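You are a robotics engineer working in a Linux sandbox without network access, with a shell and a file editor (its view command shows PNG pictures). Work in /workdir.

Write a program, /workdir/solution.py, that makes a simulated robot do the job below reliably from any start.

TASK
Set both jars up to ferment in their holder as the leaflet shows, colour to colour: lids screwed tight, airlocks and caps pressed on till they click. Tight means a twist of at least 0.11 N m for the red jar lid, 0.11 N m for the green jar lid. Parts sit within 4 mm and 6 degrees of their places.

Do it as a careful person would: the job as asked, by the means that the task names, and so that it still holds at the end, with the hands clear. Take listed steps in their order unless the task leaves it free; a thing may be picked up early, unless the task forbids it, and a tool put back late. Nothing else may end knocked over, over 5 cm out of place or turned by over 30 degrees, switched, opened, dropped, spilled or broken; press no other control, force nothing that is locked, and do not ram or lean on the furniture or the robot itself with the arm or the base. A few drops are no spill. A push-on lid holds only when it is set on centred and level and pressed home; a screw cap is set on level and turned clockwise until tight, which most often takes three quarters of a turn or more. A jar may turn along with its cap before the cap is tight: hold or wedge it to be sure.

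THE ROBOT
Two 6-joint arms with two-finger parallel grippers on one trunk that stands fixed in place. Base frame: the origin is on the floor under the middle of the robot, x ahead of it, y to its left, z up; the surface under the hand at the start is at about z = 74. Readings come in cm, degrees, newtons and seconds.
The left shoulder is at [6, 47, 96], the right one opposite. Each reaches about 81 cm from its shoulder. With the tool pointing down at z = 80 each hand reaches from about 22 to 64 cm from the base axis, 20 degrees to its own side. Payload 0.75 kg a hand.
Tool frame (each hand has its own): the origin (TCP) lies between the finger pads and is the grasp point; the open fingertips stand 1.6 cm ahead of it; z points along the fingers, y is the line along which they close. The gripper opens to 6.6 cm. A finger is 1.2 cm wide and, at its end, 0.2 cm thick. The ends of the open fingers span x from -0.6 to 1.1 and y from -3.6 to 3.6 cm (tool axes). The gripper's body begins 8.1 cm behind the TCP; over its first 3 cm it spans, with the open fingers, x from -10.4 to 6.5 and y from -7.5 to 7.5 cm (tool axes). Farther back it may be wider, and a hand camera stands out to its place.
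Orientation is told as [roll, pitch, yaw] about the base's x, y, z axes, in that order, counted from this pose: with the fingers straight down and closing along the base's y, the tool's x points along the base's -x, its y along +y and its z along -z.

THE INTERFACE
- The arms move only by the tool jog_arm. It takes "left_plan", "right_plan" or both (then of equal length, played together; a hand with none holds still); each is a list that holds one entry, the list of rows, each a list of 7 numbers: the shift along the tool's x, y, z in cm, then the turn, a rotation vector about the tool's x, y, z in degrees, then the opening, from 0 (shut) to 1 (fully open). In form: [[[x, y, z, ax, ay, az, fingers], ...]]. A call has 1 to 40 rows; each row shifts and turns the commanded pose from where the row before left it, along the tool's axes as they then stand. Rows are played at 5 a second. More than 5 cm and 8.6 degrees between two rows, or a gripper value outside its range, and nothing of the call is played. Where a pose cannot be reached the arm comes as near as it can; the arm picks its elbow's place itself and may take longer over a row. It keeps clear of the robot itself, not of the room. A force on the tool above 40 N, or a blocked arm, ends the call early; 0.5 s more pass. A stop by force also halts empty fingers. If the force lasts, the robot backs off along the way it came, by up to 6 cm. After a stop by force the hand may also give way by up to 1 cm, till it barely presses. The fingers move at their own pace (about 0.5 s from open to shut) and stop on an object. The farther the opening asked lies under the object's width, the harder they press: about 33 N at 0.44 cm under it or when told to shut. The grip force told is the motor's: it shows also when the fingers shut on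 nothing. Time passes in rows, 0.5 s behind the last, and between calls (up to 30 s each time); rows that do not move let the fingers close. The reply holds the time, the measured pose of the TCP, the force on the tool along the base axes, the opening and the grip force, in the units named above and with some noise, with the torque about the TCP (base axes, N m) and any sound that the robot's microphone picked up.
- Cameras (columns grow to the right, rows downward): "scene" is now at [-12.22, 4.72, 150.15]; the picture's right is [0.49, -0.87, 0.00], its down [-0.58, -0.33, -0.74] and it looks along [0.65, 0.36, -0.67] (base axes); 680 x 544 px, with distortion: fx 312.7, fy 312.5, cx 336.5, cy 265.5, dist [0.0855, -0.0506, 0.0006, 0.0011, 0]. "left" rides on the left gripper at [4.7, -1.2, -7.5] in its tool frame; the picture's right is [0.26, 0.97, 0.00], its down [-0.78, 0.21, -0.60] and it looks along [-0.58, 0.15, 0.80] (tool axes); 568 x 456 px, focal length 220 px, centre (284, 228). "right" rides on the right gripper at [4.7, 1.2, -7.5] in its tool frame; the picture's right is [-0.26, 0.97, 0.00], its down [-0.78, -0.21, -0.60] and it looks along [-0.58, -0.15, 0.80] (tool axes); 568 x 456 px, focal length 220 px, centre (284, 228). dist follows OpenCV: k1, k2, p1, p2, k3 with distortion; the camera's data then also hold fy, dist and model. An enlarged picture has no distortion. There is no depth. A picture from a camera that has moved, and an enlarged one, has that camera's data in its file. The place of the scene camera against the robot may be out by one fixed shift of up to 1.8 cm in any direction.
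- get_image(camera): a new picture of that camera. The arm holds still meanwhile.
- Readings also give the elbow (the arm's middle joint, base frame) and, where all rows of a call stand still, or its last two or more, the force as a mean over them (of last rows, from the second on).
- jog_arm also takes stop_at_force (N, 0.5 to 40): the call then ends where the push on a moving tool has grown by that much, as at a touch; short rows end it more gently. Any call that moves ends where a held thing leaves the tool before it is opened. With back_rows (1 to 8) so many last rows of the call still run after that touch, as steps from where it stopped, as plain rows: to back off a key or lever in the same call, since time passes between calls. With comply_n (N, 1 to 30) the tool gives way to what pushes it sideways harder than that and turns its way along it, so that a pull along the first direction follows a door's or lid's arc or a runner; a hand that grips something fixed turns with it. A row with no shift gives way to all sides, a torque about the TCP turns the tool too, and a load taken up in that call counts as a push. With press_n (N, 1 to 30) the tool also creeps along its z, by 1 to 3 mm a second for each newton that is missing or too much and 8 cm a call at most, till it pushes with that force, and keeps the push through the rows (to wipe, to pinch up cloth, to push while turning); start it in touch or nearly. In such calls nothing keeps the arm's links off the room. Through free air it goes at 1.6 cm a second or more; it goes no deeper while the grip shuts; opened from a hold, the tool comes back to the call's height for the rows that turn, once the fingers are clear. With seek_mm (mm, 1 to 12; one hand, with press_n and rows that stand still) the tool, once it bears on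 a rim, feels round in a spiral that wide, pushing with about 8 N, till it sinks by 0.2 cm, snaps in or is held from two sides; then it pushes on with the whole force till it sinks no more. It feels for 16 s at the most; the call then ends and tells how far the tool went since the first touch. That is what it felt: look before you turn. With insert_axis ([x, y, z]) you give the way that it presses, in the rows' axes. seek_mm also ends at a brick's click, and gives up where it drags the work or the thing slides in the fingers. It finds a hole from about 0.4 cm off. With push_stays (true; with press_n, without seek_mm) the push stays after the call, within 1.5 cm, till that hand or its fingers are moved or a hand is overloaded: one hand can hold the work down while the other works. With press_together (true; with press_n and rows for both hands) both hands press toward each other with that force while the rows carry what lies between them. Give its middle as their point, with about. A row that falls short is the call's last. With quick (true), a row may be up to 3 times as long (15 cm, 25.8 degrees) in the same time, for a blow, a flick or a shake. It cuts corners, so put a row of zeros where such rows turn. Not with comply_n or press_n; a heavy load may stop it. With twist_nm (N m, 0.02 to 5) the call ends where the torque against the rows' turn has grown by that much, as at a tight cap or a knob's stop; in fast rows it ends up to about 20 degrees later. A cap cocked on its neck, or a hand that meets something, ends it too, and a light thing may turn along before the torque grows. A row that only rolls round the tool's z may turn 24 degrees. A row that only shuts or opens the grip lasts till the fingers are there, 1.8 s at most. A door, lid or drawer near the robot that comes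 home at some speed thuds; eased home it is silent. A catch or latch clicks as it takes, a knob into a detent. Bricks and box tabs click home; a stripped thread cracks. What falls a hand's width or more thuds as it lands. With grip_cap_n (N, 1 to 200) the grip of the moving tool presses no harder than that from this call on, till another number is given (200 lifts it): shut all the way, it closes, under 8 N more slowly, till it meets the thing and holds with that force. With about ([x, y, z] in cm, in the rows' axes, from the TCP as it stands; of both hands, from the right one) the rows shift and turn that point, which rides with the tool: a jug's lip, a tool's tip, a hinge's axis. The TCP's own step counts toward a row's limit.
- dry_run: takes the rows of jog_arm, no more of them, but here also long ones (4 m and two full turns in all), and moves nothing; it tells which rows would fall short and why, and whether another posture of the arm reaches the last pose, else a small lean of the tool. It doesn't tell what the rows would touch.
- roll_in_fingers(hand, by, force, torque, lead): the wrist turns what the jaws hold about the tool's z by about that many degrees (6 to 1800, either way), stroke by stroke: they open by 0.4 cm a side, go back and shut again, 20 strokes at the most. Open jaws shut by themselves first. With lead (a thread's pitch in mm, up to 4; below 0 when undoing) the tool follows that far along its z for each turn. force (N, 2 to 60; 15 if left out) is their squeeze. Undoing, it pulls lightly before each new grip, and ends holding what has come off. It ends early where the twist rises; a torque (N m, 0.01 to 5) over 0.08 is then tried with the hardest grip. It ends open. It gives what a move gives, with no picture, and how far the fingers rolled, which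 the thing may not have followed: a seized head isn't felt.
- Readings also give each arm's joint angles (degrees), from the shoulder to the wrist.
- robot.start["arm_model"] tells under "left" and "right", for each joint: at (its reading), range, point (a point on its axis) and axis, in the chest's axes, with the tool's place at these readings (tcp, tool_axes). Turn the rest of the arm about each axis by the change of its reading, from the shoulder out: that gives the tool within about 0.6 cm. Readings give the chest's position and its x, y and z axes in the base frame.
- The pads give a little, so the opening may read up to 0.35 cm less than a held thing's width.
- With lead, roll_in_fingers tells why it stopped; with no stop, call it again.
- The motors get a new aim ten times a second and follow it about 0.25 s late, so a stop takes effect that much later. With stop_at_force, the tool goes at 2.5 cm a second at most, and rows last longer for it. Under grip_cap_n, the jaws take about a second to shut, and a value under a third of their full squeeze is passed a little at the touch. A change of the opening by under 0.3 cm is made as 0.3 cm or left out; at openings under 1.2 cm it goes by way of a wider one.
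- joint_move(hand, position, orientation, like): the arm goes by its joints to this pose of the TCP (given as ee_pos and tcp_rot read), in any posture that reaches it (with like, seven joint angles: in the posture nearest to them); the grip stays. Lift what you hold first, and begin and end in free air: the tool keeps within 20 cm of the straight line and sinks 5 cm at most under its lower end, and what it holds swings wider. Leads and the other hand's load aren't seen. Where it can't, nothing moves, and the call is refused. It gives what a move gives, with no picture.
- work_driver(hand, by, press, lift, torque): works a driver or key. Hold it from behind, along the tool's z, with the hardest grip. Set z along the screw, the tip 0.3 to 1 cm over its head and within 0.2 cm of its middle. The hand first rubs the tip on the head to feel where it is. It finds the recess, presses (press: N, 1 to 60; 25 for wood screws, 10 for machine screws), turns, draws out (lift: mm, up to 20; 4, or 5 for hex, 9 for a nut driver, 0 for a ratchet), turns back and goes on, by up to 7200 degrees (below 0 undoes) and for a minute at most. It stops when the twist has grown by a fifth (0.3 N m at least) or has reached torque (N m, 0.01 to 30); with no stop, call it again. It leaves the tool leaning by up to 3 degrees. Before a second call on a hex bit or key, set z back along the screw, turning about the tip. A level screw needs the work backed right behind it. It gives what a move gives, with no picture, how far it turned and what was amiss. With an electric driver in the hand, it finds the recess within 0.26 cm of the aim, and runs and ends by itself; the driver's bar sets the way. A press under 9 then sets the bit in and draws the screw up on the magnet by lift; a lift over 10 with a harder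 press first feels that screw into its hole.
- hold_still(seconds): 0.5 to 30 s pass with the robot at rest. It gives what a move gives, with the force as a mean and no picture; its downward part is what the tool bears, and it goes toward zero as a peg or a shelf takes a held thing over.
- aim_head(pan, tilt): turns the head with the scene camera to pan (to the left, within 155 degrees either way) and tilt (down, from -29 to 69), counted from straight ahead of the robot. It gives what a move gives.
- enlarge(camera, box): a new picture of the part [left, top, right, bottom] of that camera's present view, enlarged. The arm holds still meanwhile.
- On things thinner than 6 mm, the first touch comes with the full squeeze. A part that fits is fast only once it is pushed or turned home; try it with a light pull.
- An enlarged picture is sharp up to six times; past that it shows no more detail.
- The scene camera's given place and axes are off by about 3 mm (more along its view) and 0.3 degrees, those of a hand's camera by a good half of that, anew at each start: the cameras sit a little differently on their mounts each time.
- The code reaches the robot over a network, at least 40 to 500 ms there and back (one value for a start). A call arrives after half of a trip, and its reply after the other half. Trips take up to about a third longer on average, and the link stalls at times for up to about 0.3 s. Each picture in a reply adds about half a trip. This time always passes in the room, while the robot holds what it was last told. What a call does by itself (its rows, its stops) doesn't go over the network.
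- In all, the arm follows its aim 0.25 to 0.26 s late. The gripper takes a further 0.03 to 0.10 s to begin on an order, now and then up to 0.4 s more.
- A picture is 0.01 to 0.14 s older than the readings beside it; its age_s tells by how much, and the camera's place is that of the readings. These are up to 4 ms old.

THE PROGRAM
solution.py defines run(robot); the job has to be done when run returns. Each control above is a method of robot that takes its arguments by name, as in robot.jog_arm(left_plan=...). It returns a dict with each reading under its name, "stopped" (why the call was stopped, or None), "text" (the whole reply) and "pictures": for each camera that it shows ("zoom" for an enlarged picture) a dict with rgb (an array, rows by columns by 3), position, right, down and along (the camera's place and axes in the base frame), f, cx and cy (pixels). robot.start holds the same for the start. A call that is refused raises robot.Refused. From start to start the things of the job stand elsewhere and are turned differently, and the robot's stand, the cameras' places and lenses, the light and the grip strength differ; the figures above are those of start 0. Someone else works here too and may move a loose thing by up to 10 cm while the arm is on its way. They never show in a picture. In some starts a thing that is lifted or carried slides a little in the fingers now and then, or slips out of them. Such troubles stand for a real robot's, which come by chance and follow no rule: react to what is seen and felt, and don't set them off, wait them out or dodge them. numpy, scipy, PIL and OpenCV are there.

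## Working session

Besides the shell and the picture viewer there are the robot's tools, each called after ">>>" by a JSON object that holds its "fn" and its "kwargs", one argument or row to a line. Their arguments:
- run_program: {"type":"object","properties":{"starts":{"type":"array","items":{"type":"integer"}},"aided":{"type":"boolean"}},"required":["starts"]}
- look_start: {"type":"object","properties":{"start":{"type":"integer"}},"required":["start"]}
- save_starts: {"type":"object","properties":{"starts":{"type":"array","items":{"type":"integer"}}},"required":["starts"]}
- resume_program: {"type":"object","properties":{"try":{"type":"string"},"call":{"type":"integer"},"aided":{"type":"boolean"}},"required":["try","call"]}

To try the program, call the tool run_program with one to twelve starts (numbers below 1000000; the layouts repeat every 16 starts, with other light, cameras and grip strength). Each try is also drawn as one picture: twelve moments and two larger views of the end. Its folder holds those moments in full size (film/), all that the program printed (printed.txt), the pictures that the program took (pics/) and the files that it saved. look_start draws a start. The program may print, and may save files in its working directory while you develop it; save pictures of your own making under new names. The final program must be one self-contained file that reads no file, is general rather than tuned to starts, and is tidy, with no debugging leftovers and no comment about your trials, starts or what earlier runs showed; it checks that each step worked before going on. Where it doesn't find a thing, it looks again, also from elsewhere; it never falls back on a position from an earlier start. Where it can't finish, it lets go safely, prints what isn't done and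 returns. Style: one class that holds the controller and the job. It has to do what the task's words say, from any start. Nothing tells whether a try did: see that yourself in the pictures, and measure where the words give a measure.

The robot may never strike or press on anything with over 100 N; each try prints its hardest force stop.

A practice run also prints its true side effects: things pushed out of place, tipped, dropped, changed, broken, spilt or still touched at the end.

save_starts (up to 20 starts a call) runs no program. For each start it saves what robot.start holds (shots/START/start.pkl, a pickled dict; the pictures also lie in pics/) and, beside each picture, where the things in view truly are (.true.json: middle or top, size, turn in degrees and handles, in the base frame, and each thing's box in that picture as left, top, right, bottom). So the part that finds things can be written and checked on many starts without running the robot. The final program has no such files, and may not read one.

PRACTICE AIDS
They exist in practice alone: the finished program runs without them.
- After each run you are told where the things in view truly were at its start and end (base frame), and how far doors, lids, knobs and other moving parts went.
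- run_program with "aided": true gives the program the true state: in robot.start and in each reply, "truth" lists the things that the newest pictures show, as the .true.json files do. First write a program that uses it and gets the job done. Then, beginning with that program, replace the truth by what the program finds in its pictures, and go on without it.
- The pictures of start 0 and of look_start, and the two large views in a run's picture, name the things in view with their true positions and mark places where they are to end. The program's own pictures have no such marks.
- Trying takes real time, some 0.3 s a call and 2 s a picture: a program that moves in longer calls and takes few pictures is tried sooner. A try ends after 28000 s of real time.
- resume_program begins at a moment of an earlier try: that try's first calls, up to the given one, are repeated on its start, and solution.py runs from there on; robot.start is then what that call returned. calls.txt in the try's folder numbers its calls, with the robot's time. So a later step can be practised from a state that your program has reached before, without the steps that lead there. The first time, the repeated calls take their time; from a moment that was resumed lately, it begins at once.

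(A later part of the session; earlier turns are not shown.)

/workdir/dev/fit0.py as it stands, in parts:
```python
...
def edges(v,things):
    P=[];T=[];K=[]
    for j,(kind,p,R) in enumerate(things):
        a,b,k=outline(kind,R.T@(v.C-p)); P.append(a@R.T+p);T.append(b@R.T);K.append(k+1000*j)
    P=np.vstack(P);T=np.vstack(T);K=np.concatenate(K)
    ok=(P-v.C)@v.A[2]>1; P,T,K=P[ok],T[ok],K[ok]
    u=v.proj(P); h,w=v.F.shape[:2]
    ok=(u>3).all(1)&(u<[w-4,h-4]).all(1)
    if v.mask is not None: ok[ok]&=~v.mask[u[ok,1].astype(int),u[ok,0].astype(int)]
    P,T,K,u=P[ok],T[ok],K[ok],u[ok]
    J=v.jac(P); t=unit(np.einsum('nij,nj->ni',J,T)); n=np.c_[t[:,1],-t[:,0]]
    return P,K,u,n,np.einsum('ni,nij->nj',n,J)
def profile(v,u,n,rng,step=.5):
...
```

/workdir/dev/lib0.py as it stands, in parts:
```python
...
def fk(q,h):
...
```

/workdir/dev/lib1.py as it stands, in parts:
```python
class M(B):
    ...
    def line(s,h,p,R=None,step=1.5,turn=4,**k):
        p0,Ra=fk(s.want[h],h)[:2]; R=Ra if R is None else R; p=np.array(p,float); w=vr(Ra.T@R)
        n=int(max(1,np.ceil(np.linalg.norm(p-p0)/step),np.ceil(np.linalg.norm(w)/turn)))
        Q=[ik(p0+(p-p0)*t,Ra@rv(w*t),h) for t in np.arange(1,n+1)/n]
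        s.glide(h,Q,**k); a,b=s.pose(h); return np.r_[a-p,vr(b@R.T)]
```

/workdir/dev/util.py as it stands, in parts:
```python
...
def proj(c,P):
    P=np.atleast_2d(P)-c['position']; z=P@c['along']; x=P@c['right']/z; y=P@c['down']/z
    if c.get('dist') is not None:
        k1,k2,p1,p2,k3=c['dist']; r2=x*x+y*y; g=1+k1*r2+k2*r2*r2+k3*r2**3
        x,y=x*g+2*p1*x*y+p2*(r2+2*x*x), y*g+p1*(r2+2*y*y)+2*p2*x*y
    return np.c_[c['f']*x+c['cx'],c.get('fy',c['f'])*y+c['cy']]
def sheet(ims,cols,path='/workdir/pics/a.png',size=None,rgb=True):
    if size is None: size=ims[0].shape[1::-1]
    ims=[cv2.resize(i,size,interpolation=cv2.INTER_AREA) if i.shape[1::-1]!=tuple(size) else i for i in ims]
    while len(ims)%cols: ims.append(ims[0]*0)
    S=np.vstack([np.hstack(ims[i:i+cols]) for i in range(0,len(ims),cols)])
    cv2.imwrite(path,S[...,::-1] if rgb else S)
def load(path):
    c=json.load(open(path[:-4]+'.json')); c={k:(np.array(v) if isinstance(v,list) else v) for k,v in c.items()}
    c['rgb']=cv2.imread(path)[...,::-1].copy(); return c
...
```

View /workdir/pics/a.png

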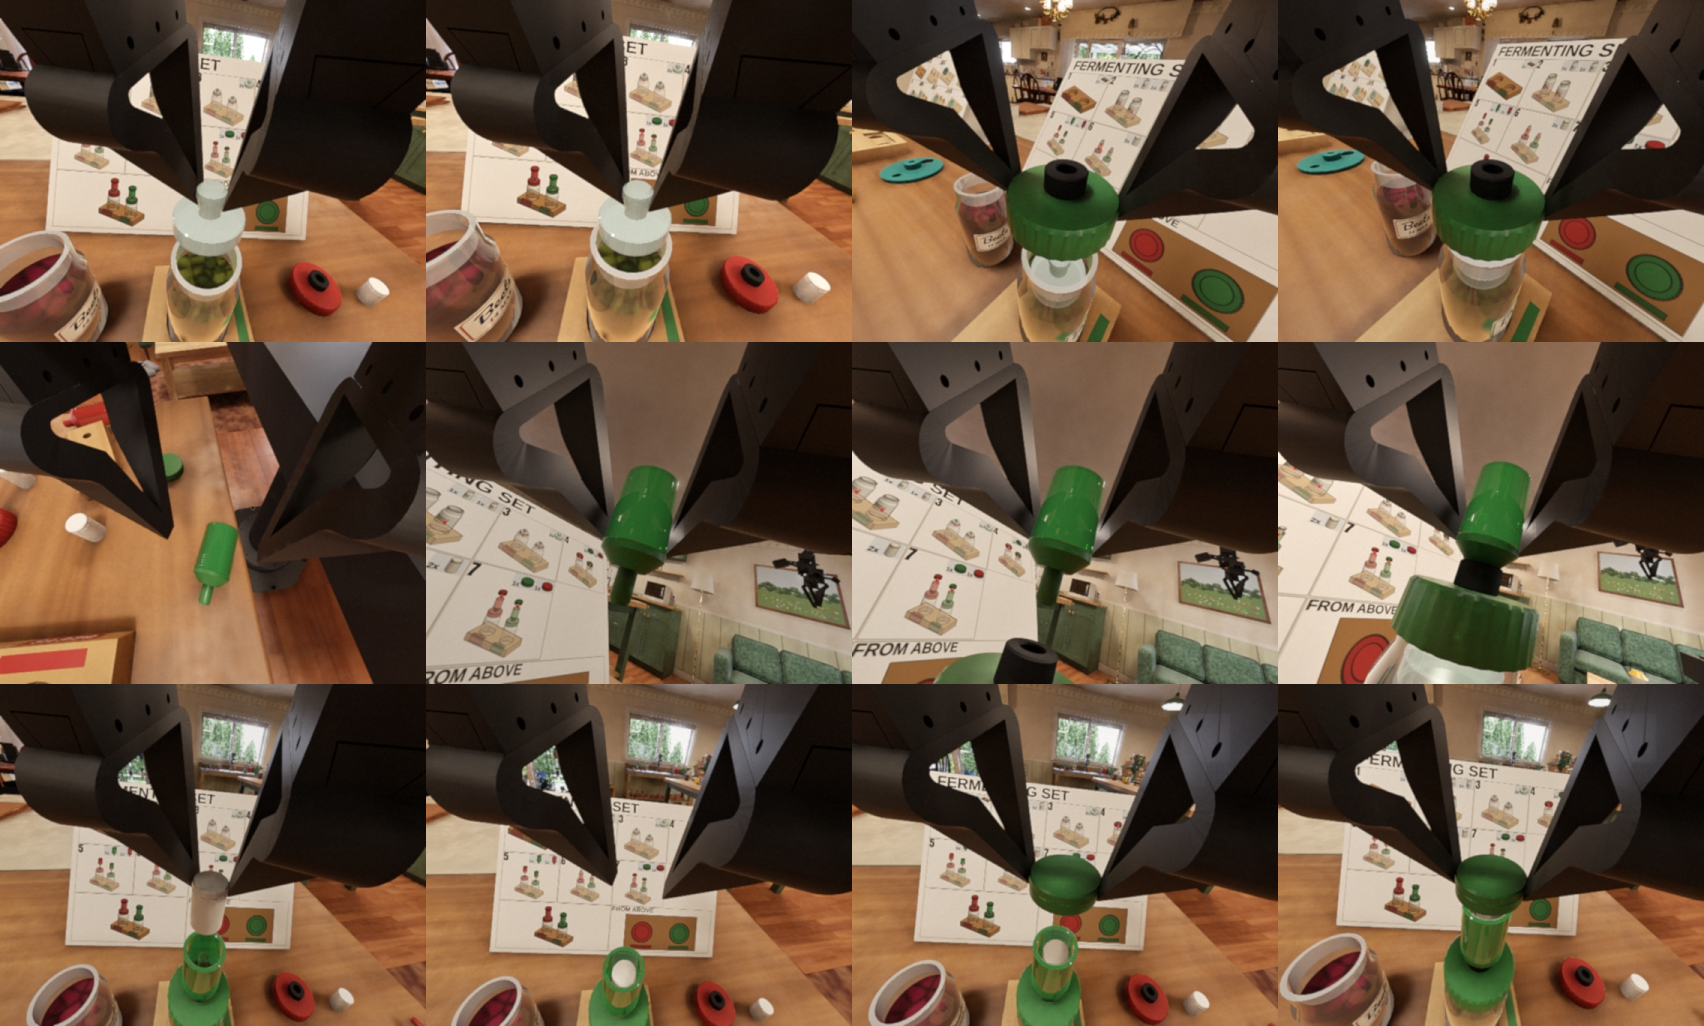

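```bash
cd /workdir
mkdir -p dev/src; cat > dev/src/a_geometry.py <<'EOF'
"""Sets two jars up to ferment: jars, weights, lids, airlocks, floats and caps, in that order.

The head camera maps the table. Each arm is calibrated against that map with its hand camera,
which then guides every grasp and every fit. Lengths are in cm, angles in degrees.
"""
from types import SimpleNamespace as Record

import cv2
import numpy as np
from scipy.optimize import least_squares
from scipy.spatial.transform import Rotation

# ---------------------------------------------------------------- geometry and kinematics

UP = np.array([0.0, 0.0, 1.0])
TABLE = 74.0
TOOL_DOWN = np.diag([-1.0, 1.0, -1.0])
SHOULDER = {"left": np.array([6.0, 47.0, 96.0]), "right": np.array([6.0, -47.0, 96.0])}
UPPER_ARM, FOREARM, HAND = np.hypot(30, 6), 30.0, 20.0
ELBOW_RISE = np.degrees(np.arctan2(30, 6))
JOINT_LOW = np.array([-150, -80, 24, -160, 14, -165])
JOINT_HIGH = np.array([150, 66, 165, 160, 118, 165])


def unit(v):
    return v / np.maximum(np.linalg.norm(v, axis=-1, keepdims=True), 1e-12)


def rotation(*vector):
    return cv2.Rodrigues(np.radians(np.array(vector, float)))[0]


def rotvec(R):
    return np.degrees(Rotation.from_matrix(R).as_rotvec())


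def bearing(v):
    return np.degrees(np.arctan2(v[1], v[0]))


def heading(angle):
    return np.array([np.cos(np.radians(angle)), np.sin(np.radians(angle)), 0.0])


def span(v):
    """Horizontal length."""
    return np.hypot(v[..., 0], v[..., 1])


def swing(a, b):
    """The smallest rotation that takes the unit vector a to b."""
    axis = np.cross(a, b)
    return rotation(*unit(axis) * np.degrees(np.arctan2(np.linalg.norm(axis), a @ b)))


def tool_axes(azimuth, tilt):
    """Fingers down, then raised by tilt towards azimuth; they close along a level line."""
    return rotation(0, 0, azimuth) @ rotation(0, -tilt, 0) @ TOOL_DOWN


def forward(hand, q):
    """Tool place, tool axes and Jacobian (per degree) for the six joint angles."""
    shoulder, waist = SHOULDER[hand], rotation(0, 0, q[0])
    elbow = shoulder + UPPER_ARM * (waist @ rotation(0, q[1] - ELBOW_RISE, 0))[:, 0]
    forearm = waist @ rotation(0, q[1] + q[2] - 90, 0)
    wrist = elbow + FOREARM * forearm[:, 0]
    bent = forearm @ rotation(-q[3], 0, 0) @ rotation(0, q[4], 0)
    R = bent @ rotation(-q[5], 0, 0) @ rotation(0, -90, 0) @ TOOL_DOWN
    p = wrist + HAND * R[:, 2]
    axes = np.array([UP, waist[:, 1], waist[:, 1], -forearm[:, 0], bent[:, 1], -bent[:, 0]])
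    levers = p - np.array([shoulder, shoulder, elbow, wrist, wrist, wrist])
    return p, R, np.vstack([np.radians(np.cross(axes, levers)).T, axes.T])


def inverse(hand, p, R):
    """Joint angles for a tool pose; beyond its reach the arm comes out straight."""
    wrist = p - HAND * R[:, 2] - SHOULDER[hand]
    cosine = (wrist @ wrist - UPPER_ARM ** 2 - FOREARM ** 2) / (2 * UPPER_ARM * FOREARM)
    bend = np.arccos(np.clip(cosine, -1, 1))
    rise = np.degrees(np.arctan2(wrist[2], span(wrist))
                      + np.arctan2(FOREARM * np.sin(bend), UPPER_ARM + FOREARM * np.cos(bend)))
    bend = np.degrees(bend)
    forearm = rotation(0, 0, bearing(wrist)) @ rotation(0, bend - rise, 0)
    M = forearm.T @ R @ TOOL_DOWN @ rotation(0, 90, 0)
    turns = np.degrees([-np.arctan2(M[1, 0], -M[2, 0]), np.arccos(np.clip(M[0, 0], -1, 1)),
                        -np.arctan2(M[0, 1], M[0, 2])])
    return np.r_[bearing(wrist), ELBOW_RISE - rise, bend + 90 - ELBOW_RISE, turns]


def joint_margin(q):
    return min(np.min(q - JOINT_LOW), np.min(JOINT_HIGH - q))


EOF
python - <<'EOF'
import sys; sys.path.insert(0,'/workdir/dev'); sys.path.insert(0,'/workdir/dev/src')
import lib0, a_geometry as g, numpy as np, time
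rng=np.random.default_rng(0)
for i in range(5):
    q=rng.uniform(g.JOINT_LOW,g.JOINT_HIGH); q[0]/=3; q[2]=min(q[2],120)
    a=lib0.fk(q,'left'); b=g.forward('left',q)
    print(abs(a[0]-b[0]).max(),abs(a[1]-b[1]).max(),abs(a[2]-b[2]).max(),g.inverse('left',b[0],b[1])-q)
t=time.time()
for i in range(1000): g.inverse('left',b[0],b[1])
print(time.time()-t)
EOF
```

```text
7.105427357601002e-15 4.440892098500626e-16 2.220446049250313e-16 [-180.     40.32    0.    179.98  -16.89   -7.94]
7.105427357601002e-15 2.220446049250313e-16 1.3877787807814457e-16 [ 0.  0. -0.  0.  0.  0.]
7.105427357601002e-15 2.7755575615628914e-16 3.3306690738754696e-16 [-180.     20.45   -0.    185.16  -31.2  -107.26]
8.881784197001252e-15 2.220446049250313e-16 2.220446049250313e-16 [ 0. -0.  0.  0. -0.  0.]
7.105427357601002e-15 4.440892098500626e-16 4.440892098500626e-16 [ 0.  0. -0.  0.  0.  0.]
0.05372190475463867
```

```bash
cd /workdir; cat > dev/src/b_vision.py <<'EOF'
# ---------------------------------------------------------------- the things and their looks

# Round things stand on their origin, with z as their axis. profile: (radius, height) of the outside;
# rings: sharp circular edges; paint: (radius, height, colour) samples, None being the thing's own colour.
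SHAPES = {
    "jar": Record(profile=[(2.93, 0.4), (2.93, 9.0), (2.58, 10.3), (2.58, 11.52)],
                  rings=[(2.58, 11.52), (2.22, 11.52), (2.85, 0.1)], paint=[(1.3, 8.0, None), (1.3, 7.0, None)]),
    "weight": Record(profile=[(2.05, 0), (2.05, 1.1), (0.7, 1.1), (0.7, 2.0), (0.8, 2.65), (0.6, 2.9)],
                     rings=[(2.03, 0), (2.05, 1.1), (0.8, 2.65)], paint=[(1.7, 0.8, "pale"), (0.4, 2.2, "pale")]),
    "lid": Record(profile=[(2.92, 0), (2.92, 1.6), (2.83, 1.76), (1.09, 1.76), (1.09, 2.88)],
                  rings=[(2.91, 0.04), (2.83, 1.75), (1.09, 1.77), (1.09, 2.87), (0.51, 2.88)],
                  paint=[(2.5, 0.4, None), (2.4, 1.4, None), (0.7, 2.5, "dark")]),
    "airlock": Record(profile=[(0.36, 0), (0.5, 0.2), (0.5, 1.4), (0.9, 1.4), (1.66, 2.15), (1.66, 2.45),
                               (1.6, 2.45), (1.6, 6.8)],
                      rings=[(0.38, 0.03), (0.9, 1.4), (1.66, 2.15), (1.66, 2.45), (1.6, 6.8)],
                      paint=[(0.2, 0.6, None), (1.2, 2.6, None), (1.2, 4.4, None), (1.2, 6.2, None)]),
    "float": Record(profile=[(1.0, 0), (1.0, 3.18)], rings=[(1.0, 0.05), (1.0, 3.18)],
                    paint=[(0.65, 0.5, "pale"), (0.65, 2.7, "pale")]),
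    "cap": Record(profile=[(2.0, 0.1), (2.0, 1.3)], rings=[(2.0, 0.12), (2.0, 1.3)],
                  paint=[(1.6, 0.4, None), (1.4, 1.2, None)]),
}
# Wooden blocks: half length, half width, height; holes: distance from the middle and radius.
BLOCKS = {"holder": Record(size=(10.5, 5.0, 3.0), pitch=5.5, bore=3.05),
          "rack": Record(size=(6.0, 2.5, 2.0), pitch=3.5, bore=0.55)}
LEAFLET = Record(lean=27.0, height=26.5, depth=19.5)
COLOURS = ["red", "green", "beet", "bean", "pale", "dark", "wood"]
FILLING = {"red": "beet", "green": "bean"}
SLOPES = 8


def make_thing(kind, colour, p, R=np.eye(3)):
    return Record(kind=kind, colour=colour, p=np.array(p, float), R=R)


def moved(thing, shift, turn=np.eye(3), pivot=0.0):
    return make_thing(thing.kind, thing.colour, turn @ (thing.p - pivot) + pivot + shift, turn @ thing.R)


def height(thing):
    return BLOCKS[thing.kind].size[2] if thing.kind in BLOCKS else SHAPES[thing.kind].profile[-1][1]


def radius(thing):
    return max(r for r, _ in SHAPES[thing.kind].profile)


def point_on(thing, level):
    return thing.p + level * thing.R[:, 2]


def middle(thing):
    return point_on(thing, height(thing) / 2)


def is_lying(thing):
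    return abs(thing.R[2, 2]) < 0.7


def circle(r, z, count, x=0.0):
    """Points and tangents."""
    angle = (np.arange(count) + 0.5) * 2 * np.pi / count
    c, s = np.cos(angle), np.sin(angle)
    return np.c_[x + r * c, r * s, np.full(count, z)], np.c_[-s, c, np.zeros(count)]


def segment(a, b, step):
    """Points and tangents."""
    a, b = np.array(a, float), np.array(b, float)
    count = max(2, int(np.linalg.norm(b - a) / step))
    return a + np.outer((np.arange(count) + 0.5) / count, b - a), np.tile(b - a, (count, 1))


def outline(thing, eye):
    """Points and tangents of the edges of a thing that show from eye."""
    eye = thing.R.T @ (eye - thing.p)
    if thing.kind in BLOCKS:
        block = BLOCKS[thing.kind]
        corners = np.array([(-1, -1, 1), (1, -1, 1), (1, 1, 1), (-1, 1, 1)]) * block.size
        parts = [segment(corners[i - 1], corners[i], 0.4) for i in range(4)]
        parts += [circle(block.bore, block.size[2], int(12 + 16 * block.bore), side * block.pitch) for side in (-1, 1)]
        points, tangents = map(np.vstack, zip(*parts))
    else:
        shape = SHAPES[thing.kind]
        parts = [circle(r, z, int(np.clip(32 * r, 16, 64))) for r, z in shape.rings]
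        for (r0, z0), (r1, z1) in zip(shape.profile, shape.profile[1:]):
            cosine = (r0 + (r1 - r0) * (eye[2] - z0) / (z1 - z0)) / span(eye) if z1 - z0 > 0.6 else 1.0
            for side in (-1, 1) if abs(cosine) < 0.97 else ():
                out = heading(bearing(eye) + side * np.degrees(np.arccos(cosine)))
                parts.append(segment(r0 * out + z0 * UP, r1 * out + z1 * UP, 0.2))
        points, tangents = map(np.vstack, zip(*parts))
        rays = points[:, None] + unit(eye - points)[:, None] * np.geomspace(0.1, 8, 16)[:, None]
        radii, levels = np.array(shape.profile).T
        seen = (span(rays) > np.interp(rays[..., 2], levels, radii, left=0, right=0) - 0.02).all(1)
        points, tangents = points[seen], tangents[seen]
    return points @ thing.R.T + thing.p, tangents @ thing.R.T


def paint(thing):
    """Points of a thing and the colour (index) that a picture should show at each."""
    if thing.kind in BLOCKS:
        block = BLOCKS[thing.kind]
        x, y, z = np.array(block.size) - [0.6, 0.6, 0]
        patches = [(segment((-x, y, z), (x, y, z), 2)[0], "wood"), (segment((0, -y, z), (0, y, z), 1)[0], "wood")]
        for side, colour in ((-1, "red"), (1, "green")):
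            if thing.kind == "holder":
                patches.append((segment((2.7 * side, -4, z), (8.3 * side, -4, z), 0.4)[0], colour))
            else:
                patches.append((circle(0.15, z, 6, side * block.pitch)[0], "dark"))
    else:
        own = FILLING[thing.colour] if thing.kind == "jar" else thing.colour
        patches = [(circle(r, z, int(5 + 5 * r))[0], colour or own) for r, z, colour in SHAPES[thing.kind].paint]
    points = np.vstack([points for points, _ in patches]) @ thing.R.T + thing.p
    return points, np.concatenate([np.full(len(points), COLOURS.index(colour)) for points, colour in patches])


# ---------------------------------------------------------------- pictures

def project(camera, points):
    local = (np.atleast_2d(points) - camera.eye) @ camera.axes.T
    return camera.f * local[:, :2] / np.maximum(local[:, 2:], 0.1) + camera.centre


def back_project(camera, pixels, level):
    rays = np.c_[(np.atleast_2d(pixels) - camera.centre) / camera.f, np.ones(len(pixels))] @ camera.axes
    return camera.eye + rays * (level - camera.eye[2]) / np.minimum(rays[:, 2:], -1e-3)


def pixel_motion(camera, points, pivot):
    """How the points' pixels follow a shift and a turn about pivot (points x 2 x 6)."""
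    local = (points - camera.eye) @ camera.axes.T
    depth = np.maximum(local[:, 2, None, None], 0.1)
    shift = camera.f / depth * (camera.axes[:2] - local[:, :2, None] / depth * camera.axes[2])
    return np.concatenate([shift, np.radians(np.cross((points - pivot)[:, None], shift))], axis=2)


def camera_of(picture):
    return Record(eye=np.array(picture["position"], float), f=float(picture["f"]),
                  axes=np.array([picture["right"], picture["down"], picture["along"]], float),
                  centre=np.array([picture["cx"], picture["cy"]]) - 0.5, size=np.array(picture["rgb"].shape[1::-1]))


def white_balance(rgb):
    """Gains that give the table's wood its usual colour and brightness."""
    hue, saturation, value = cv2.split(cv2.cvtColor(rgb.astype(np.float32), cv2.COLOR_RGB2HSV))
    wood = (hue > 14) & (hue < 45) & (saturation > 0.3) & (value > 50)
    if wood.mean() < 0.05:
        return np.ones(3, np.float32)
    return (np.array([160, 108, 64]) / np.median(rgb[wood], axis=0)).astype(np.float32)


def make_view(camera, rgb, gains):
    """A picture with its cues: one map for each slope of edge and for each colour."""
    view = Record(**vars(camera), rgb=rgb, blurred={})
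    view.image = cv2.GaussianBlur(rgb * gains, (0, 0), 1.0)
    view.light = cv2.GaussianBlur(view.image, (0, 0), 6) + 20
    view.hidden = ~cv2.erode(rgb.any(2).astype(np.uint8), np.ones((5, 5))).astype(bool)
    dx, dy = (opponent(cv2.Sobel(view.image, -1, *order) / 4 / view.light) for order in ((1, 0), (0, 1)))
    xx, yy, xy = (dx * dx).sum(2), (dy * dy).sum(2), (dx * dy).sum(2)
    slope, strength = np.arctan2(2 * xy, xx - yy), np.minimum(np.sqrt(xx + yy) / 0.12, 1)
    cues = [strength * np.clip(4 * np.cos(slope - np.float32(2 * np.pi * k / SLOPES)) - 2.6, 0, 1) for k in range(SLOPES)]
    hue, saturation, value = cv2.split(cv2.cvtColor(view.image, cv2.COLOR_RGB2HSV))
    vivid = (saturation > 0.3) & (value > 18)
    cues += [vivid & ((hue > 348) | (hue < 11)) & (saturation > 0.42), vivid & (hue > 85) & (hue < 155),
             vivid & (hue > 310) & (hue < 352), vivid & (hue > 46) & (hue < 85), (saturation < 0.24) & (value > 85),
             value < 62, (saturation > 0.24) & (hue > 13) & (hue < 44)]
    view.cues = (np.dstack(cues) * 255).astype(np.uint8)
    return view


def opponent(rgb):
    return rgb @ np.array([[1 / 3, 1.5, 0], [1 / 3, -1.5, 1], [1 / 3, 0, -1]], np.float32)


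def colour_map(view, colour):
    return view.cues[..., SLOPES + COLOURS.index(colour)] > 0


def silhouette(view, thing, margin):
    points = outline(thing, view.eye)[0]
    if thing.kind in BLOCKS:
        points = np.vstack([points, points - height(thing) * UP])
    hull = cv2.convexHull(np.clip(project(view, points), -5000, 5000).astype(np.int32))
    mask = cv2.fillConvexPoly(np.zeros(view.hidden.shape, np.uint8), hull, 1)
    return cv2.polylines(mask, [hull], True, 1, 2 * margin + 1) > 0


def hide(view, mask):
    """Takes a region out of the evidence."""
    view.hidden = view.hidden | mask
    view.blurred = {}


def sample(view, blur, pixels, channels):
    """Cues (0 to 1) at the pixels; what is hidden or outside the picture counts as doubtful."""
    if blur not in view.blurred:
        cues = np.pad(np.where(view.hidden[..., None], 90, view.cues), ((1, 1), (1, 1), (0, 0)), constant_values=90)
        view.blurred[blur] = cv2.GaussianBlur(cues, (0, 0), blur)
    column, row = np.moveaxis(np.clip(pixels + 1.5, 0, view.size + 1).astype(int), -1, 0)
    return view.blurred[blur][row, column, channels] / 255


def shows(view, points, margin=4):
    pixels = project(view, points)
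    seen = ((pixels >= margin) & (pixels < view.size - margin)).all(1) & ((points - view.eye) @ view.axes[2] > 1)
    seen[seen] = ~view.hidden[pixels[seen, 1].astype(int), pixels[seen, 0].astype(int)]
    return seen


def edge_model(view, things, pivot):
    """The things' visible edge points, with their pixels, normals and pixel motions."""
    points, tangents = map(np.vstack, zip(*[outline(thing, view.eye) for thing in things]))
    motion = pixel_motion(view, points, pivot)
    normals = unit(np.einsum("nij,nj->ni", motion[..., :3], tangents))[:, ::-1] * [1, -1]
    return points, project(view, points), normals, motion


def search(view, things, spread, pivot, tries=1200):
    """The shift and turn about pivot, within about two spreads, that lays the things best on the cues."""
    points, pixels, normals, motion = edge_model(view, things, pivot)
    spots, colours = map(np.concatenate, zip(*[paint(thing) for thing in things]))
    slopes = np.round(np.arctan2(normals[:, 1], normals[:, 0]) * SLOPES / np.pi).astype(int) % SLOPES
    edges = np.flatnonzero(shows(view, points, -40))
    edges = edges[::len(edges) // 250 + 1]
    if not len(edges):
        return np.zeros(6), 0.0
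    pixels = np.vstack([pixels[edges], project(view, spots)]).astype(np.float32)
    motion = np.vstack([motion[edges], pixel_motion(view, spots, pivot)]).astype(np.float32)
    channels = np.r_[slopes[edges], SLOPES + colours]
    weights = np.r_[np.full(len(edges), 0.6 / len(edges)), np.full(len(spots), 0.4 / len(spots))]
    random, spread = np.random.default_rng(0), np.maximum(spread, 1e-4)
    best, scatter = np.zeros(6), np.diag(spread ** 2)
    for count in (tries, tries // 3, tries // 3, tries // 3, tries // 3):
        guesses = np.vstack([best, random.standard_normal((count, 6)) @ np.linalg.cholesky(scatter).T + best])
        flow = (guesses.astype(np.float32) @ motion.reshape(-1, 6).T).reshape(len(guesses), -1, 2)
        wander = np.median(flow.std(0))
        blur = 6 if wander > 20 else 3 if wander > 7 else 1.5
        scores = sample(view, blur, pixels + flow, channels) @ weights - 0.003 * ((guesses / spread) ** 2).sum(1)
        elite = guesses[np.argsort(-scores)[:16]]
        best = elite[0]
        scatter = (elite - best).T @ (elite - best) / len(elite) + np.diag(spread ** 2) / 900
    return best, scores.max()


def edge_offsets(view, pixels, normals, reach):
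    """Distance along each normal to the likeliest edge nearby, and that edge's strength."""
    steps = np.arange(-2 * reach - 2, 2 * reach + 2.1, 0.5)

    def along(image, aside):
        at = (pixels + aside * normals[:, ::-1] * [1, -1])[:, None] + normals[:, None] * steps[:, None]
        return cv2.remap(image, at.astype(np.float32), None, cv2.INTER_LINEAR, borderMode=cv2.BORDER_REPLICATE)

    colour = sum(along(view.image, aside) for aside in (-1.5, 0, 1.5)) / 3
    strength = np.linalg.norm(opponent((colour[:, 4:] - colour[:, :-4]) / along(view.light, 0)[:, 2:-2]), axis=2)
    before, here, after = strength[:, :-2], strength[:, 1:-1], strength[:, 2:]
    steps = steps[3:-3]
    merit = ((here >= before) & (here > after)) * np.minimum(here, 0.3) * np.exp(-0.5 * (steps / reach) ** 2)
    pick = np.arange(len(pixels)), merit.argmax(1)
    peak = 0.25 * (before - after)[pick] / np.minimum((before - 2 * here + after)[pick], -1e-6)
    return steps[pick[1]] + np.clip(peak, -0.5, 0.5), np.where(merit[pick] > 0, here[pick], 0)


def fit(view, things, spread, pivot, start=None):
    """Fits the things, as one body, to the picture's edges.

    spread says how far they may shift and turn (about pivot). The result holds the moved things, that shift
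    and turn, and a quality from 0 to 1: how much of their edges and colours the picture confirms.
    """
    spread = np.maximum(spread, 1e-4)
    change = search(view, things, spread, pivot)[0] if start is None else start
    shift, turn = change[:3], rotation(*change[3:])
    result = Record(things=things, shift=shift, turn=turn, quality=0.0)
    for reach in (5, 4, 3, 2, 2, 1.5):
        points, pixels, normals, motion = edge_model(view, [moved(t, shift, turn, pivot) for t in things], pivot + shift)
        seen = shows(view, points)
        if seen.sum() < 20:
            return result
        slope = np.einsum("ni,nij->nj", normals[seen], motion[seen])
        offset, strength = edge_offsets(view, pixels[seen], normals[seen], reach)
        step = np.zeros(6)
        for _ in range(6):
            weight = np.minimum(strength / 0.1, 1) / (1 + (3 * (offset - slope @ step) / reach) ** 2) / 4
            step = np.linalg.solve(slope.T * weight @ slope + np.diag(spread ** -2.0),
                                   slope.T * weight @ offset - np.r_[shift, rotvec(turn)] / spread ** 2)
        shift, turn = shift + step[:3], rotation(*step[3:]) @ turn
    things = [moved(t, shift, turn, pivot) for t in things]
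    spots, colours = map(np.concatenate, zip(*[paint(thing) for thing in things]))
    met = (abs(offset - slope @ step) < 1.3) & (strength > 0.03)
    painted = sample(view, 1.5, project(view, spots), SLOPES + colours)[shows(view, spots)]
    quality = 0.6 * met.sum() / (len(met) + 0.15 * (~seen).sum()) + 0.4 * painted.sum() / (len(painted) + 1)
    return Record(things=things, shift=shift, turn=turn, quality=quality, thing=things[0])


EOF
cat > dev/src/c_survey.py <<'EOF'
# ---------------------------------------------------------------- the map of the table

TABLE_AREA = (17.0, 90.0, -36.0, 72.0)


def mosaic(tiles):
    """Joins enlarged head pictures into one view that looks straight down, a millimetre to the pixel."""
    near, far, right, left = TABLE_AREA
    eye, size = np.array(tiles[0]["position"], float), np.array([10 * (left - right), 10 * (far - near)], int)
    camera = Record(eye=eye, axes=np.array([[0.0, -1, 0], [-1, 0, 0], [0, 0, -1]]), f=10 * (eye[2] - TABLE),
                    centre=10 * np.array([left - eye[1], far - eye[0]]), size=size)
    ground = back_project(camera, np.indices(size[::-1]).reshape(2, -1).T[:, ::-1], TABLE)
    total, weights = 0.0, 1e-6
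    for tile in tiles:
        source = camera_of(tile)
        pixels = project(source, ground).reshape(size[1], size[0], 2).astype(np.float32)
        weight = np.clip(np.minimum(pixels, source.size - 1 - pixels).min(2, keepdims=True), 0, 40) ** 2
        total = total + cv2.remap(tile["rgb"], pixels, None, cv2.INTER_LINEAR) * weight
        weights = weights + weight
    rgb = np.round(total / weights).astype(np.uint8)
    return make_view(camera, rgb, white_balance(rgb))


def seeds(view, mask, level, spacing, least=12):
    """Places on the table, one for each square of the picture in which the mask covers some pixels."""
    pixels = np.argwhere(mask & ~view.hidden)[:, ::-1]
    _, square, counts = np.unique(pixels // spacing, axis=0, return_inverse=True, return_counts=True)
    centres = np.array([np.bincount(square.ravel(), pixels[:, k], len(counts)) for k in (0, 1)]).T / counts[:, None]
    return back_project(view, centres[counts >= least], TABLE + level) - level * UP


def resting(kind, colour, place, yaw=None):
    """A thing on the table at this place: upright, or lying with its axis along yaw."""
    thing = make_thing(kind, colour, [place[0], place[1], TABLE])
    if yaw is None:
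        return thing
    thing.R = rotation(0, 0, yaw) @ rotation(0, 90, 0)
    thing.p += radius(thing) * UP - height(thing) / 2 * thing.R[:, 2]
    return thing


def guesses_for(view, kind, colour):
    """Rough poses in which a thing of this kind may rest where the picture has its colour."""
    yaws = range(0, 360, 20)
    if kind == "holder":
        return [make_thing(kind, None, place - rotation(0, 0, yaw) @ [5.5 * side, -4, 0], rotation(0, 0, yaw))
                for side, label in ((-1, "red"), (1, "green"))
                for place in seeds(view, colour_map(view, label), 3, 30) for yaw in yaws]
    if kind == "rack":
        return [make_thing(kind, None, place + 3.5 * heading(yaw), rotation(0, 0, yaw))
                for place in seeds(view, colour_map(view, "dark"), 2, 30) for yaw in yaws]
    mask = colour_map(view, FILLING[colour] if kind == "jar" else colour or "pale")
    places = seeds(view, mask, {"jar": 8.0, "cap": 1.0}.get(kind, 1.5), 25, 40)
    return [resting(kind, colour, place, yaw) for place in places for yaw in (yaws if kind == "airlock" else [None])]


def best_fit(view, guesses, shortlist=8):
    """Tries rough poses of a thing on the table and returns the fit that the picture confirms best."""
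    if not guesses:
        return Record(quality=0.0)
    spread = np.array([0.9, 0.9, 0, 0, 0, 8 * (guesses[0].kind in BLOCKS or is_lying(guesses[0]))])
    tints = [sample(view, 6, project(view, spots), SLOPES + colours).mean() for spots, colours in map(paint, guesses)]
    guesses = [guesses[i] for i in np.argsort(tints)[::-1][:60]]
    found = [(*search(view, [guess], spread, middle(guess), 300), guess) for guess in guesses]
    found.sort(key=lambda entry: -entry[1])
    return max((fit(view, [guess], 3 * spread, middle(guess), change) for change, _, guess in found[:shortlist]),
               key=lambda result: result.quality)


def find_leaflets(view):
    """The leaning sheets, as the two ends of their foot lines, and the part of the picture that they cover."""
    pale = cv2.morphologyEx(colour_map(view, "pale").astype(np.uint8), cv2.MORPH_CLOSE, np.ones((7, 7)))
    pale = cv2.morphologyEx(pale, cv2.MORPH_OPEN, np.ones((3, 3)))
    pale[:40] = 0
    leaflets, covered = [], np.zeros(pale.shape, np.uint8)
    for contour in cv2.findContours(pale, cv2.RETR_EXTERNAL, cv2.CHAIN_APPROX_NONE)[0]:
        if cv2.contourArea(contour) < 6000 or contour[:, 0, 1].min() > 100:
            continue
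        rim = back_project(view, contour[::2, 0], TABLE)
        ahead = (np.roll(rim, -4, 0) - np.roll(rim, 4, 0))[:, 1] < -1.2
        if ahead.sum() < 10:
            continue
        votes = []
        for yaw in np.arange(-25, 25, 0.5):
            depth = rim[ahead] @ heading(yaw)
            agree = (abs(depth[:, None] - depth) < 0.2).sum(1)
            votes.append((agree.max(), yaw, depth[agree.argmax()]))
        _, yaw, depth = max(votes)
        on_foot = rim[abs(rim @ heading(yaw) - depth) < 0.4] @ heading(yaw + 90)
        ends = np.array([depth * heading(yaw) + side * heading(yaw + 90) + TABLE * UP
                         for side in (on_foot.min(), on_foot.max())])
        leaflets.append(Record(foot=ends.mean(0), R=rotation(0, 0, yaw), half=np.ptp(on_foot) / 2))
        top = ends + LEAFLET.height * (UP + np.tan(np.radians(LEAFLET.lean)) * heading(yaw))
        cv2.fillConvexPoly(covered, cv2.convexHull(project(view, np.vstack([ends, top])).astype(np.int32)), 1)
    return leaflets, cv2.dilate(covered, np.ones((5, 5))) > 0


def find_clutter(view):
    """Columns (x, y, top) of whatever else stands on the table: not wood, and not yet accounted for."""
    odd = ~colour_map(view, "wood") | (colour_map(view, "dark") & (view.image.max(2) < 40))
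    yellow = (view.image[..., 2] < 0.36 * view.image[..., 1]) & (view.image[..., 1] > 0.68 * view.image[..., 0])
    odd = cv2.morphologyEx(((odd | yellow) & ~view.hidden).astype(np.uint8), cv2.MORPH_OPEN, np.ones((5, 5)))
    odd = np.pad(cv2.dilate(odd, np.ones((9, 9))), 1)
    near, far, right, left = TABLE_AREA
    cells = np.array([(x, y, TABLE) for x in np.arange(near + 5, far - 8) for y in np.arange(right, left)])
    top, solid = np.zeros(len(cells)), True
    for level in np.arange(0.0, 5.6, 0.5):
        column, row = np.clip(project(view, cells + level * UP) + 1.5, 0, view.size + 1).astype(int).T
        solid = solid & (odd[row, column] > 0)
        top[solid] = level
    return (cells + np.outer(top, UP))[top > 0.9]


def read_table(view, wanted, known):
    """Finds the holder, the wanted (kind, colour) things, the leaflets and other clutter in the mosaic.

    known gives, for the holder as found, the things that already stand in it.
    """
    leaflets, covered = find_leaflets(view)
    table = Record(holder=None, things=[], leaflets=leaflets, clutter=np.zeros((0, 3)))
    bare = view.hidden
    hide(view, covered)
    holder = best_fit(view, guesses_for(view, "holder", None))
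    if holder.quality < 0.5:
        return table
    level = fit(view, holder.things, np.array([2, 2, 1.5, 0, 0, 3]), middle(holder.thing), np.zeros(6)).shift
    view.eye = view.eye - level[2] * UP
    table.holder = moved(holder.thing, level * [1, 1, 0])
    table.leaflets = find_leaflets(view)[0]
    for thing in known(table.holder):
        hide(view, silhouette(view, thing, 3))
    order = ["jar", "lid", "airlock", "weight", "cap", "float", "rack"]
    for kind, colour in sorted(wanted + [("rack", None)], key=lambda entry: order.index(entry[0])):
        result = best_fit(view, guesses_for(view, kind, colour))
        if result.quality > 0.55:
            result.thing.quality = result.quality
            table.things.append(result.thing)
            hide(view, silhouette(view, result.thing, 2))
    hide(view, silhouette(view, table.holder, 2))
    table.clutter = find_clutter(view)
    return table


EOF
cat > dev/t_survey.py <<'EOF'
import sys,pickle,time; sys.path.insert(0,'dev')
from util import sheet
exec(open('dev/src/a_geometry.py').read()+open('dev/src/b_vision.py').read()+open('dev/src/c_survey.py').read())
np.set_printoptions(precision=2,suppress=True,linewidth=200)
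RUNS=['020_start16']+[f'019_start{i}' for i in range(17,24)]+[f'020_start{i}' for i in range(24,32)]
WANT=[(k,c) for k in('jar','lid','airlock','cap') for c in('red','green')]+[('weight',None),('float',None)]*2
def tkind(n):
    k={'jar holder':'holder','beet jar':'jar','bean jar':'jar','glass weight':'weight','airlock float':'float','drying block':'rack'}.get(n) or ('lid' if n.endswith('jar lid') else 'cap' if n.endswith('airlock cap') else 'airlock' if n.endswith('airlock') else None)
    return k,('red' if n[:3] in('red','bee') else 'green' if n[:3] in('gre','bea') else None)
def draw(view,things,scale=1,im=None):
    im=cv2.resize(view.rgb,None,fx=scale,fy=scale,interpolation=cv2.INTER_CUBIC) if im is None else im
    for t in things:
        for u in project(view,outline(t,view.eye)[0]):
            if abs(u).max()<5000: cv2.circle(im,tuple(int(round(x*16)) for x in (u+.5)*scale-.5),12,(0,255,255),-1,cv2.LINE_AA,4)
    return im
if __name__=='__main__':
    ims=[];tabs={}
    for i in eval(sys.argv[1]):
        L=pickle.load(open(f'runs/{RUNS[i]}/log.pkl','rb')); t0=time.time()
        v=mosaic([d['pic'] for d in L[1:]]); z0=v.eye[2]; T=read_table(v,WANT,lambda h:[]); tabs[i]=T
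        E=[];out=''
        for t in [T.holder]+T.things:
            c=[x for x in L[0]['truth'] if tkind(x['name'])==(t.kind,t.colour)]
            if not c: out+=f' {t.kind}?{t.quality:.2f}'; continue
            e=min([middle(t)[:2]-x['centre'][:2] for x in c],key=np.linalg.norm); E.append(e)
            out+=f" {t.kind[:3]}{getattr(t,'quality',0):.2f}"+('' if np.linalg.norm(e-E[0])<.7 else f'!{e-E[0]}')
            if t.kind=='airlock': out+=f"({(bearing(-t.R[:,2])-c[0]['yaw']+180)%360-180:.0f})"
        print(i,f'{time.time()-t0:.1f}s n{len(T.things)} dz{v.eye[2]-z0:.1f}',np.median(E,0),np.std(E,0),out,[(l.foot[:2].round(),round(bearing(l.R[:,0])),round(2*l.half)) for l in T.leaflets])
        im=draw(v,[T.holder]+T.things)
        for c in T.clutter: cv2.circle(im,tuple(project(v,[c[0],c[1],74.])[0].astype(int)),int(c[2]-73),(255,0,255),1)
        for l in T.leaflets: cv2.line(im,*[tuple(project(v,l.foot+s*l.half*l.R[:,1])[0].astype(int)) for s in(-1,1)],(0,0,255),3)
        ims.append(im)
    sheet(ims[:12],3 if len(ims)>4 else 2,size=(600,406) if len(ims)>4 else (864,584)); pickle.dump(tabs,open('dev/tabs.pkl','wb'))
EOF
python dev/t_survey.py 'range(4)'
```

```text
Traceback (most recent call last):
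  File "/workdir/dev/t_survey.py", line 20, in <module>
    v=mosaic([d['pic'] for d in L[1:]]); z0=v.eye[2]; T=read_table(v,WANT,lambda h:[]); tabs[i]=T
                                                        ~~~~~~~~~~^^^^^^^^^^^^^^^^^^^^
  File "<string>", line 519, in read_table
  File "<string>", line 449, in best_fit
  File "<string>", line 315, in search
  File "<string>", line 298, in shows
IndexError: index 730 is out of bounds for axis 0 with size 730
```

View /workdir/pics/a.png

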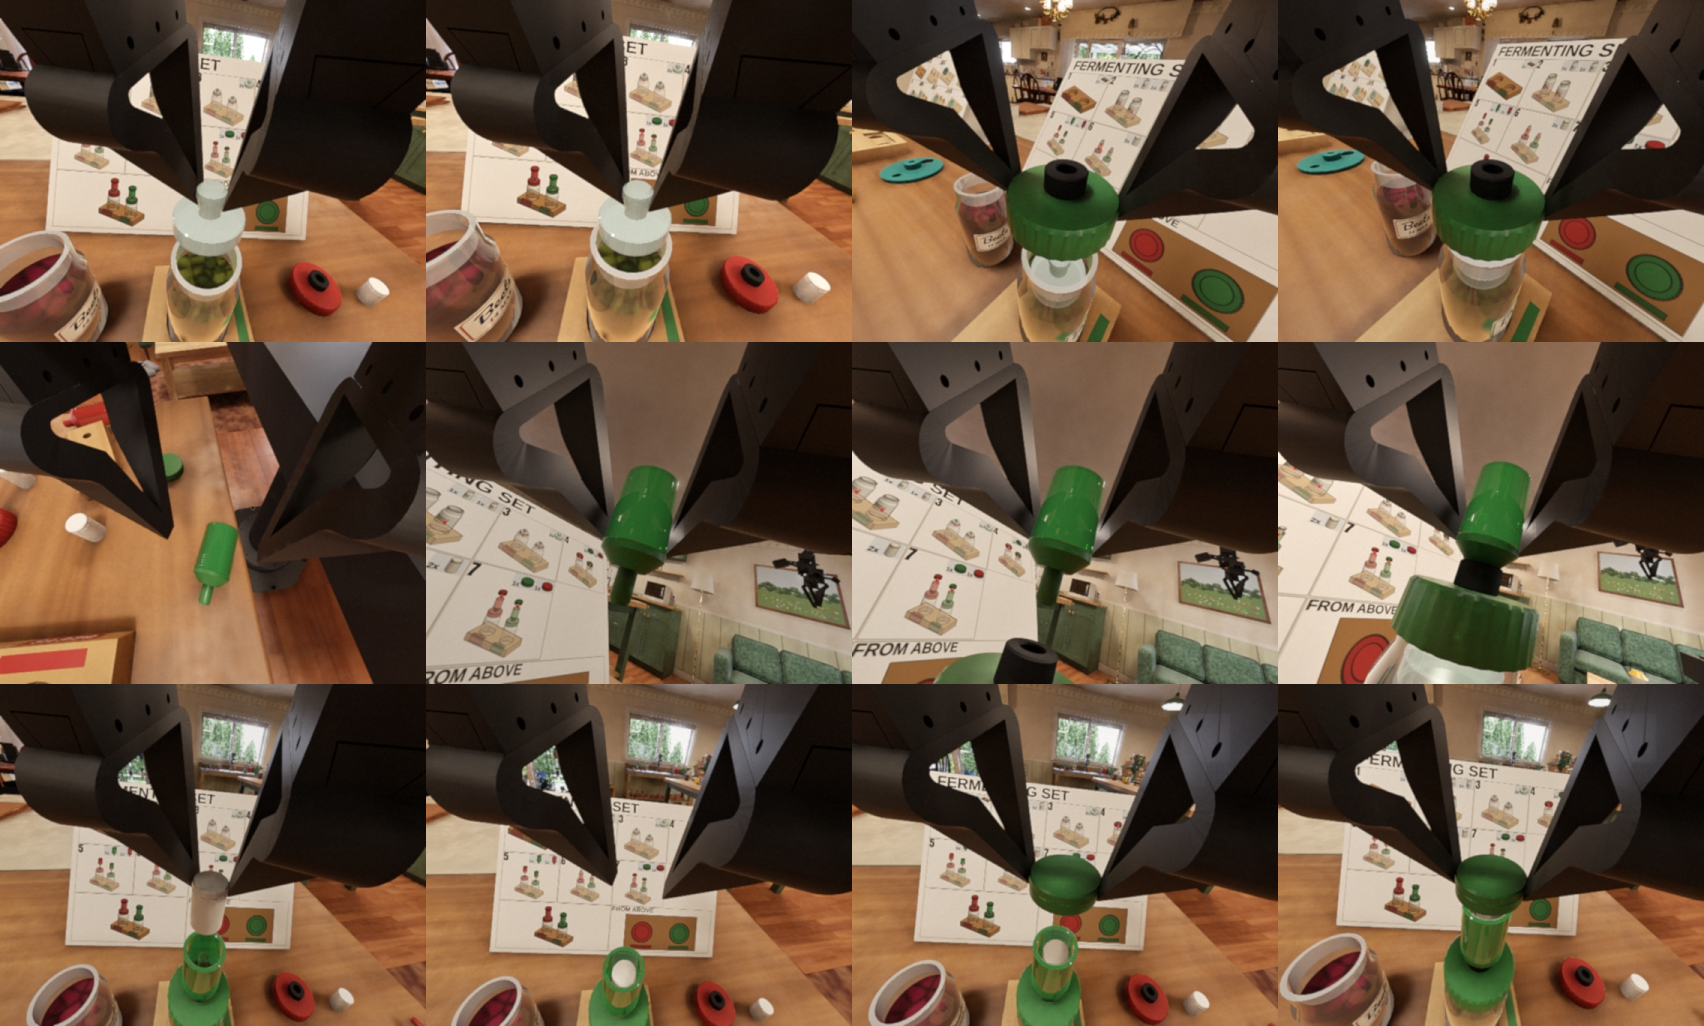

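```bash
cd /workdir; python - <<'EOF'
import re
s=open('dev/src/b_vision.py').read()
s=s.replace('''def shows(view, points, margin=4):
    pixels = project(view, points)
    seen = ((pixels >= margin) & (pixels < view.size - margin)).all(1) & ((points - view.eye) @ view.axes[2] > 1)
    seen[seen] = ~view.hidden[pixels[seen, 1].astype(int), pixels[seen, 0].astype(int)]
    return seen
''','''def in_frame(camera, points, margin):
    pixels = project(camera, points)
    inside = ((pixels >= margin) & (pixels < camera.size - margin)).all(1)
    return inside & ((points - camera.eye) @ camera.axes[2] > 1)


def shows(view, points):
    seen = in_frame(view, points, 4)
    column, row = project(view, points[seen]).astype(int).T
    seen[seen] = ~view.hidden[row, column]
    return seen
''').replace('np.flatnonzero(shows(view, points, -40))','np.flatnonzero(in_frame(view, points, -20))')
open('dev/src/b_vision.py','w').write(s)
EOF
python dev/t_survey.py 'range(4)'
```

```text
0 5.7s n8 dz0.2 [ 1.44 -1.2 ] [3.55 3.45]  hol0.00 jar0.84![-10.46  10.42] lid0.95![-10.68  10.3 ] lid0.92![-10.55  10.42] air0.91![-10.9   10.28](90) air0.90![-10.78  10.51](-0) cap0.98![-10.74  10.52] cap0.95![-10.89  10.47] rack?0.55 [(array([76., 33.]), -6, 37)]
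1 6.5s n12 dz-0.4 [-0.78 -1.01] [0.06 0.06]  hol0.00 jar0.78 lid0.95 lid0.93 air0.93(1) air0.92(-0) wei0.92 wei0.88 cap0.98 cap0.95 flo0.73 flo0.72 rack?0.59 []Traceback (most recent call last):
  File "/workdir/dev/t_survey.py", line 23, in <module>
    c=[x for x in L[0]['truth'] if tkind(x['name'])==(t.kind,t.colour)]
                                                      ^^^^^^
AttributeError: 'NoneType' object has no attribute 'kind'
```

```bash
cd /workdir; cat > /tmp/v.py <<'EOF'
import sys; sys.path.insert(0,'dev')
from t_survey import *
ims=[]
pal=np.array([(255,0,0),(0,255,0),(255,0,255),(255,255,0),(255,255,255),(0,0,255),(120,80,40)])
for i in (0,2,7,13):
    L=pickle.load(open(f'runs/{RUNS[i]}/log.pkl','rb'))
    v=mosaic([d['pic'] for d in L[1:]]); print(white_balance(v.rgb))
    im=np.zeros_like(v.rgb)
    for k in (6,5,0,1,2,3,4): im[v.cues[...,8+k]>0]=pal[k]
    ims+=[np.clip(v.image,0,255).astype(np.uint8),im,np.repeat(v.cues[...,:8].max(2,keepdims=True),3,2)]
sheet(ims,3,size=(600,406))
EOF
python /tmp/v.py
```

```text
[1.14 1.14 1.03]
[1.14 1.07 0.98]
[0.98 1.01 0.91]
[1.05 1.1  1.12]
```

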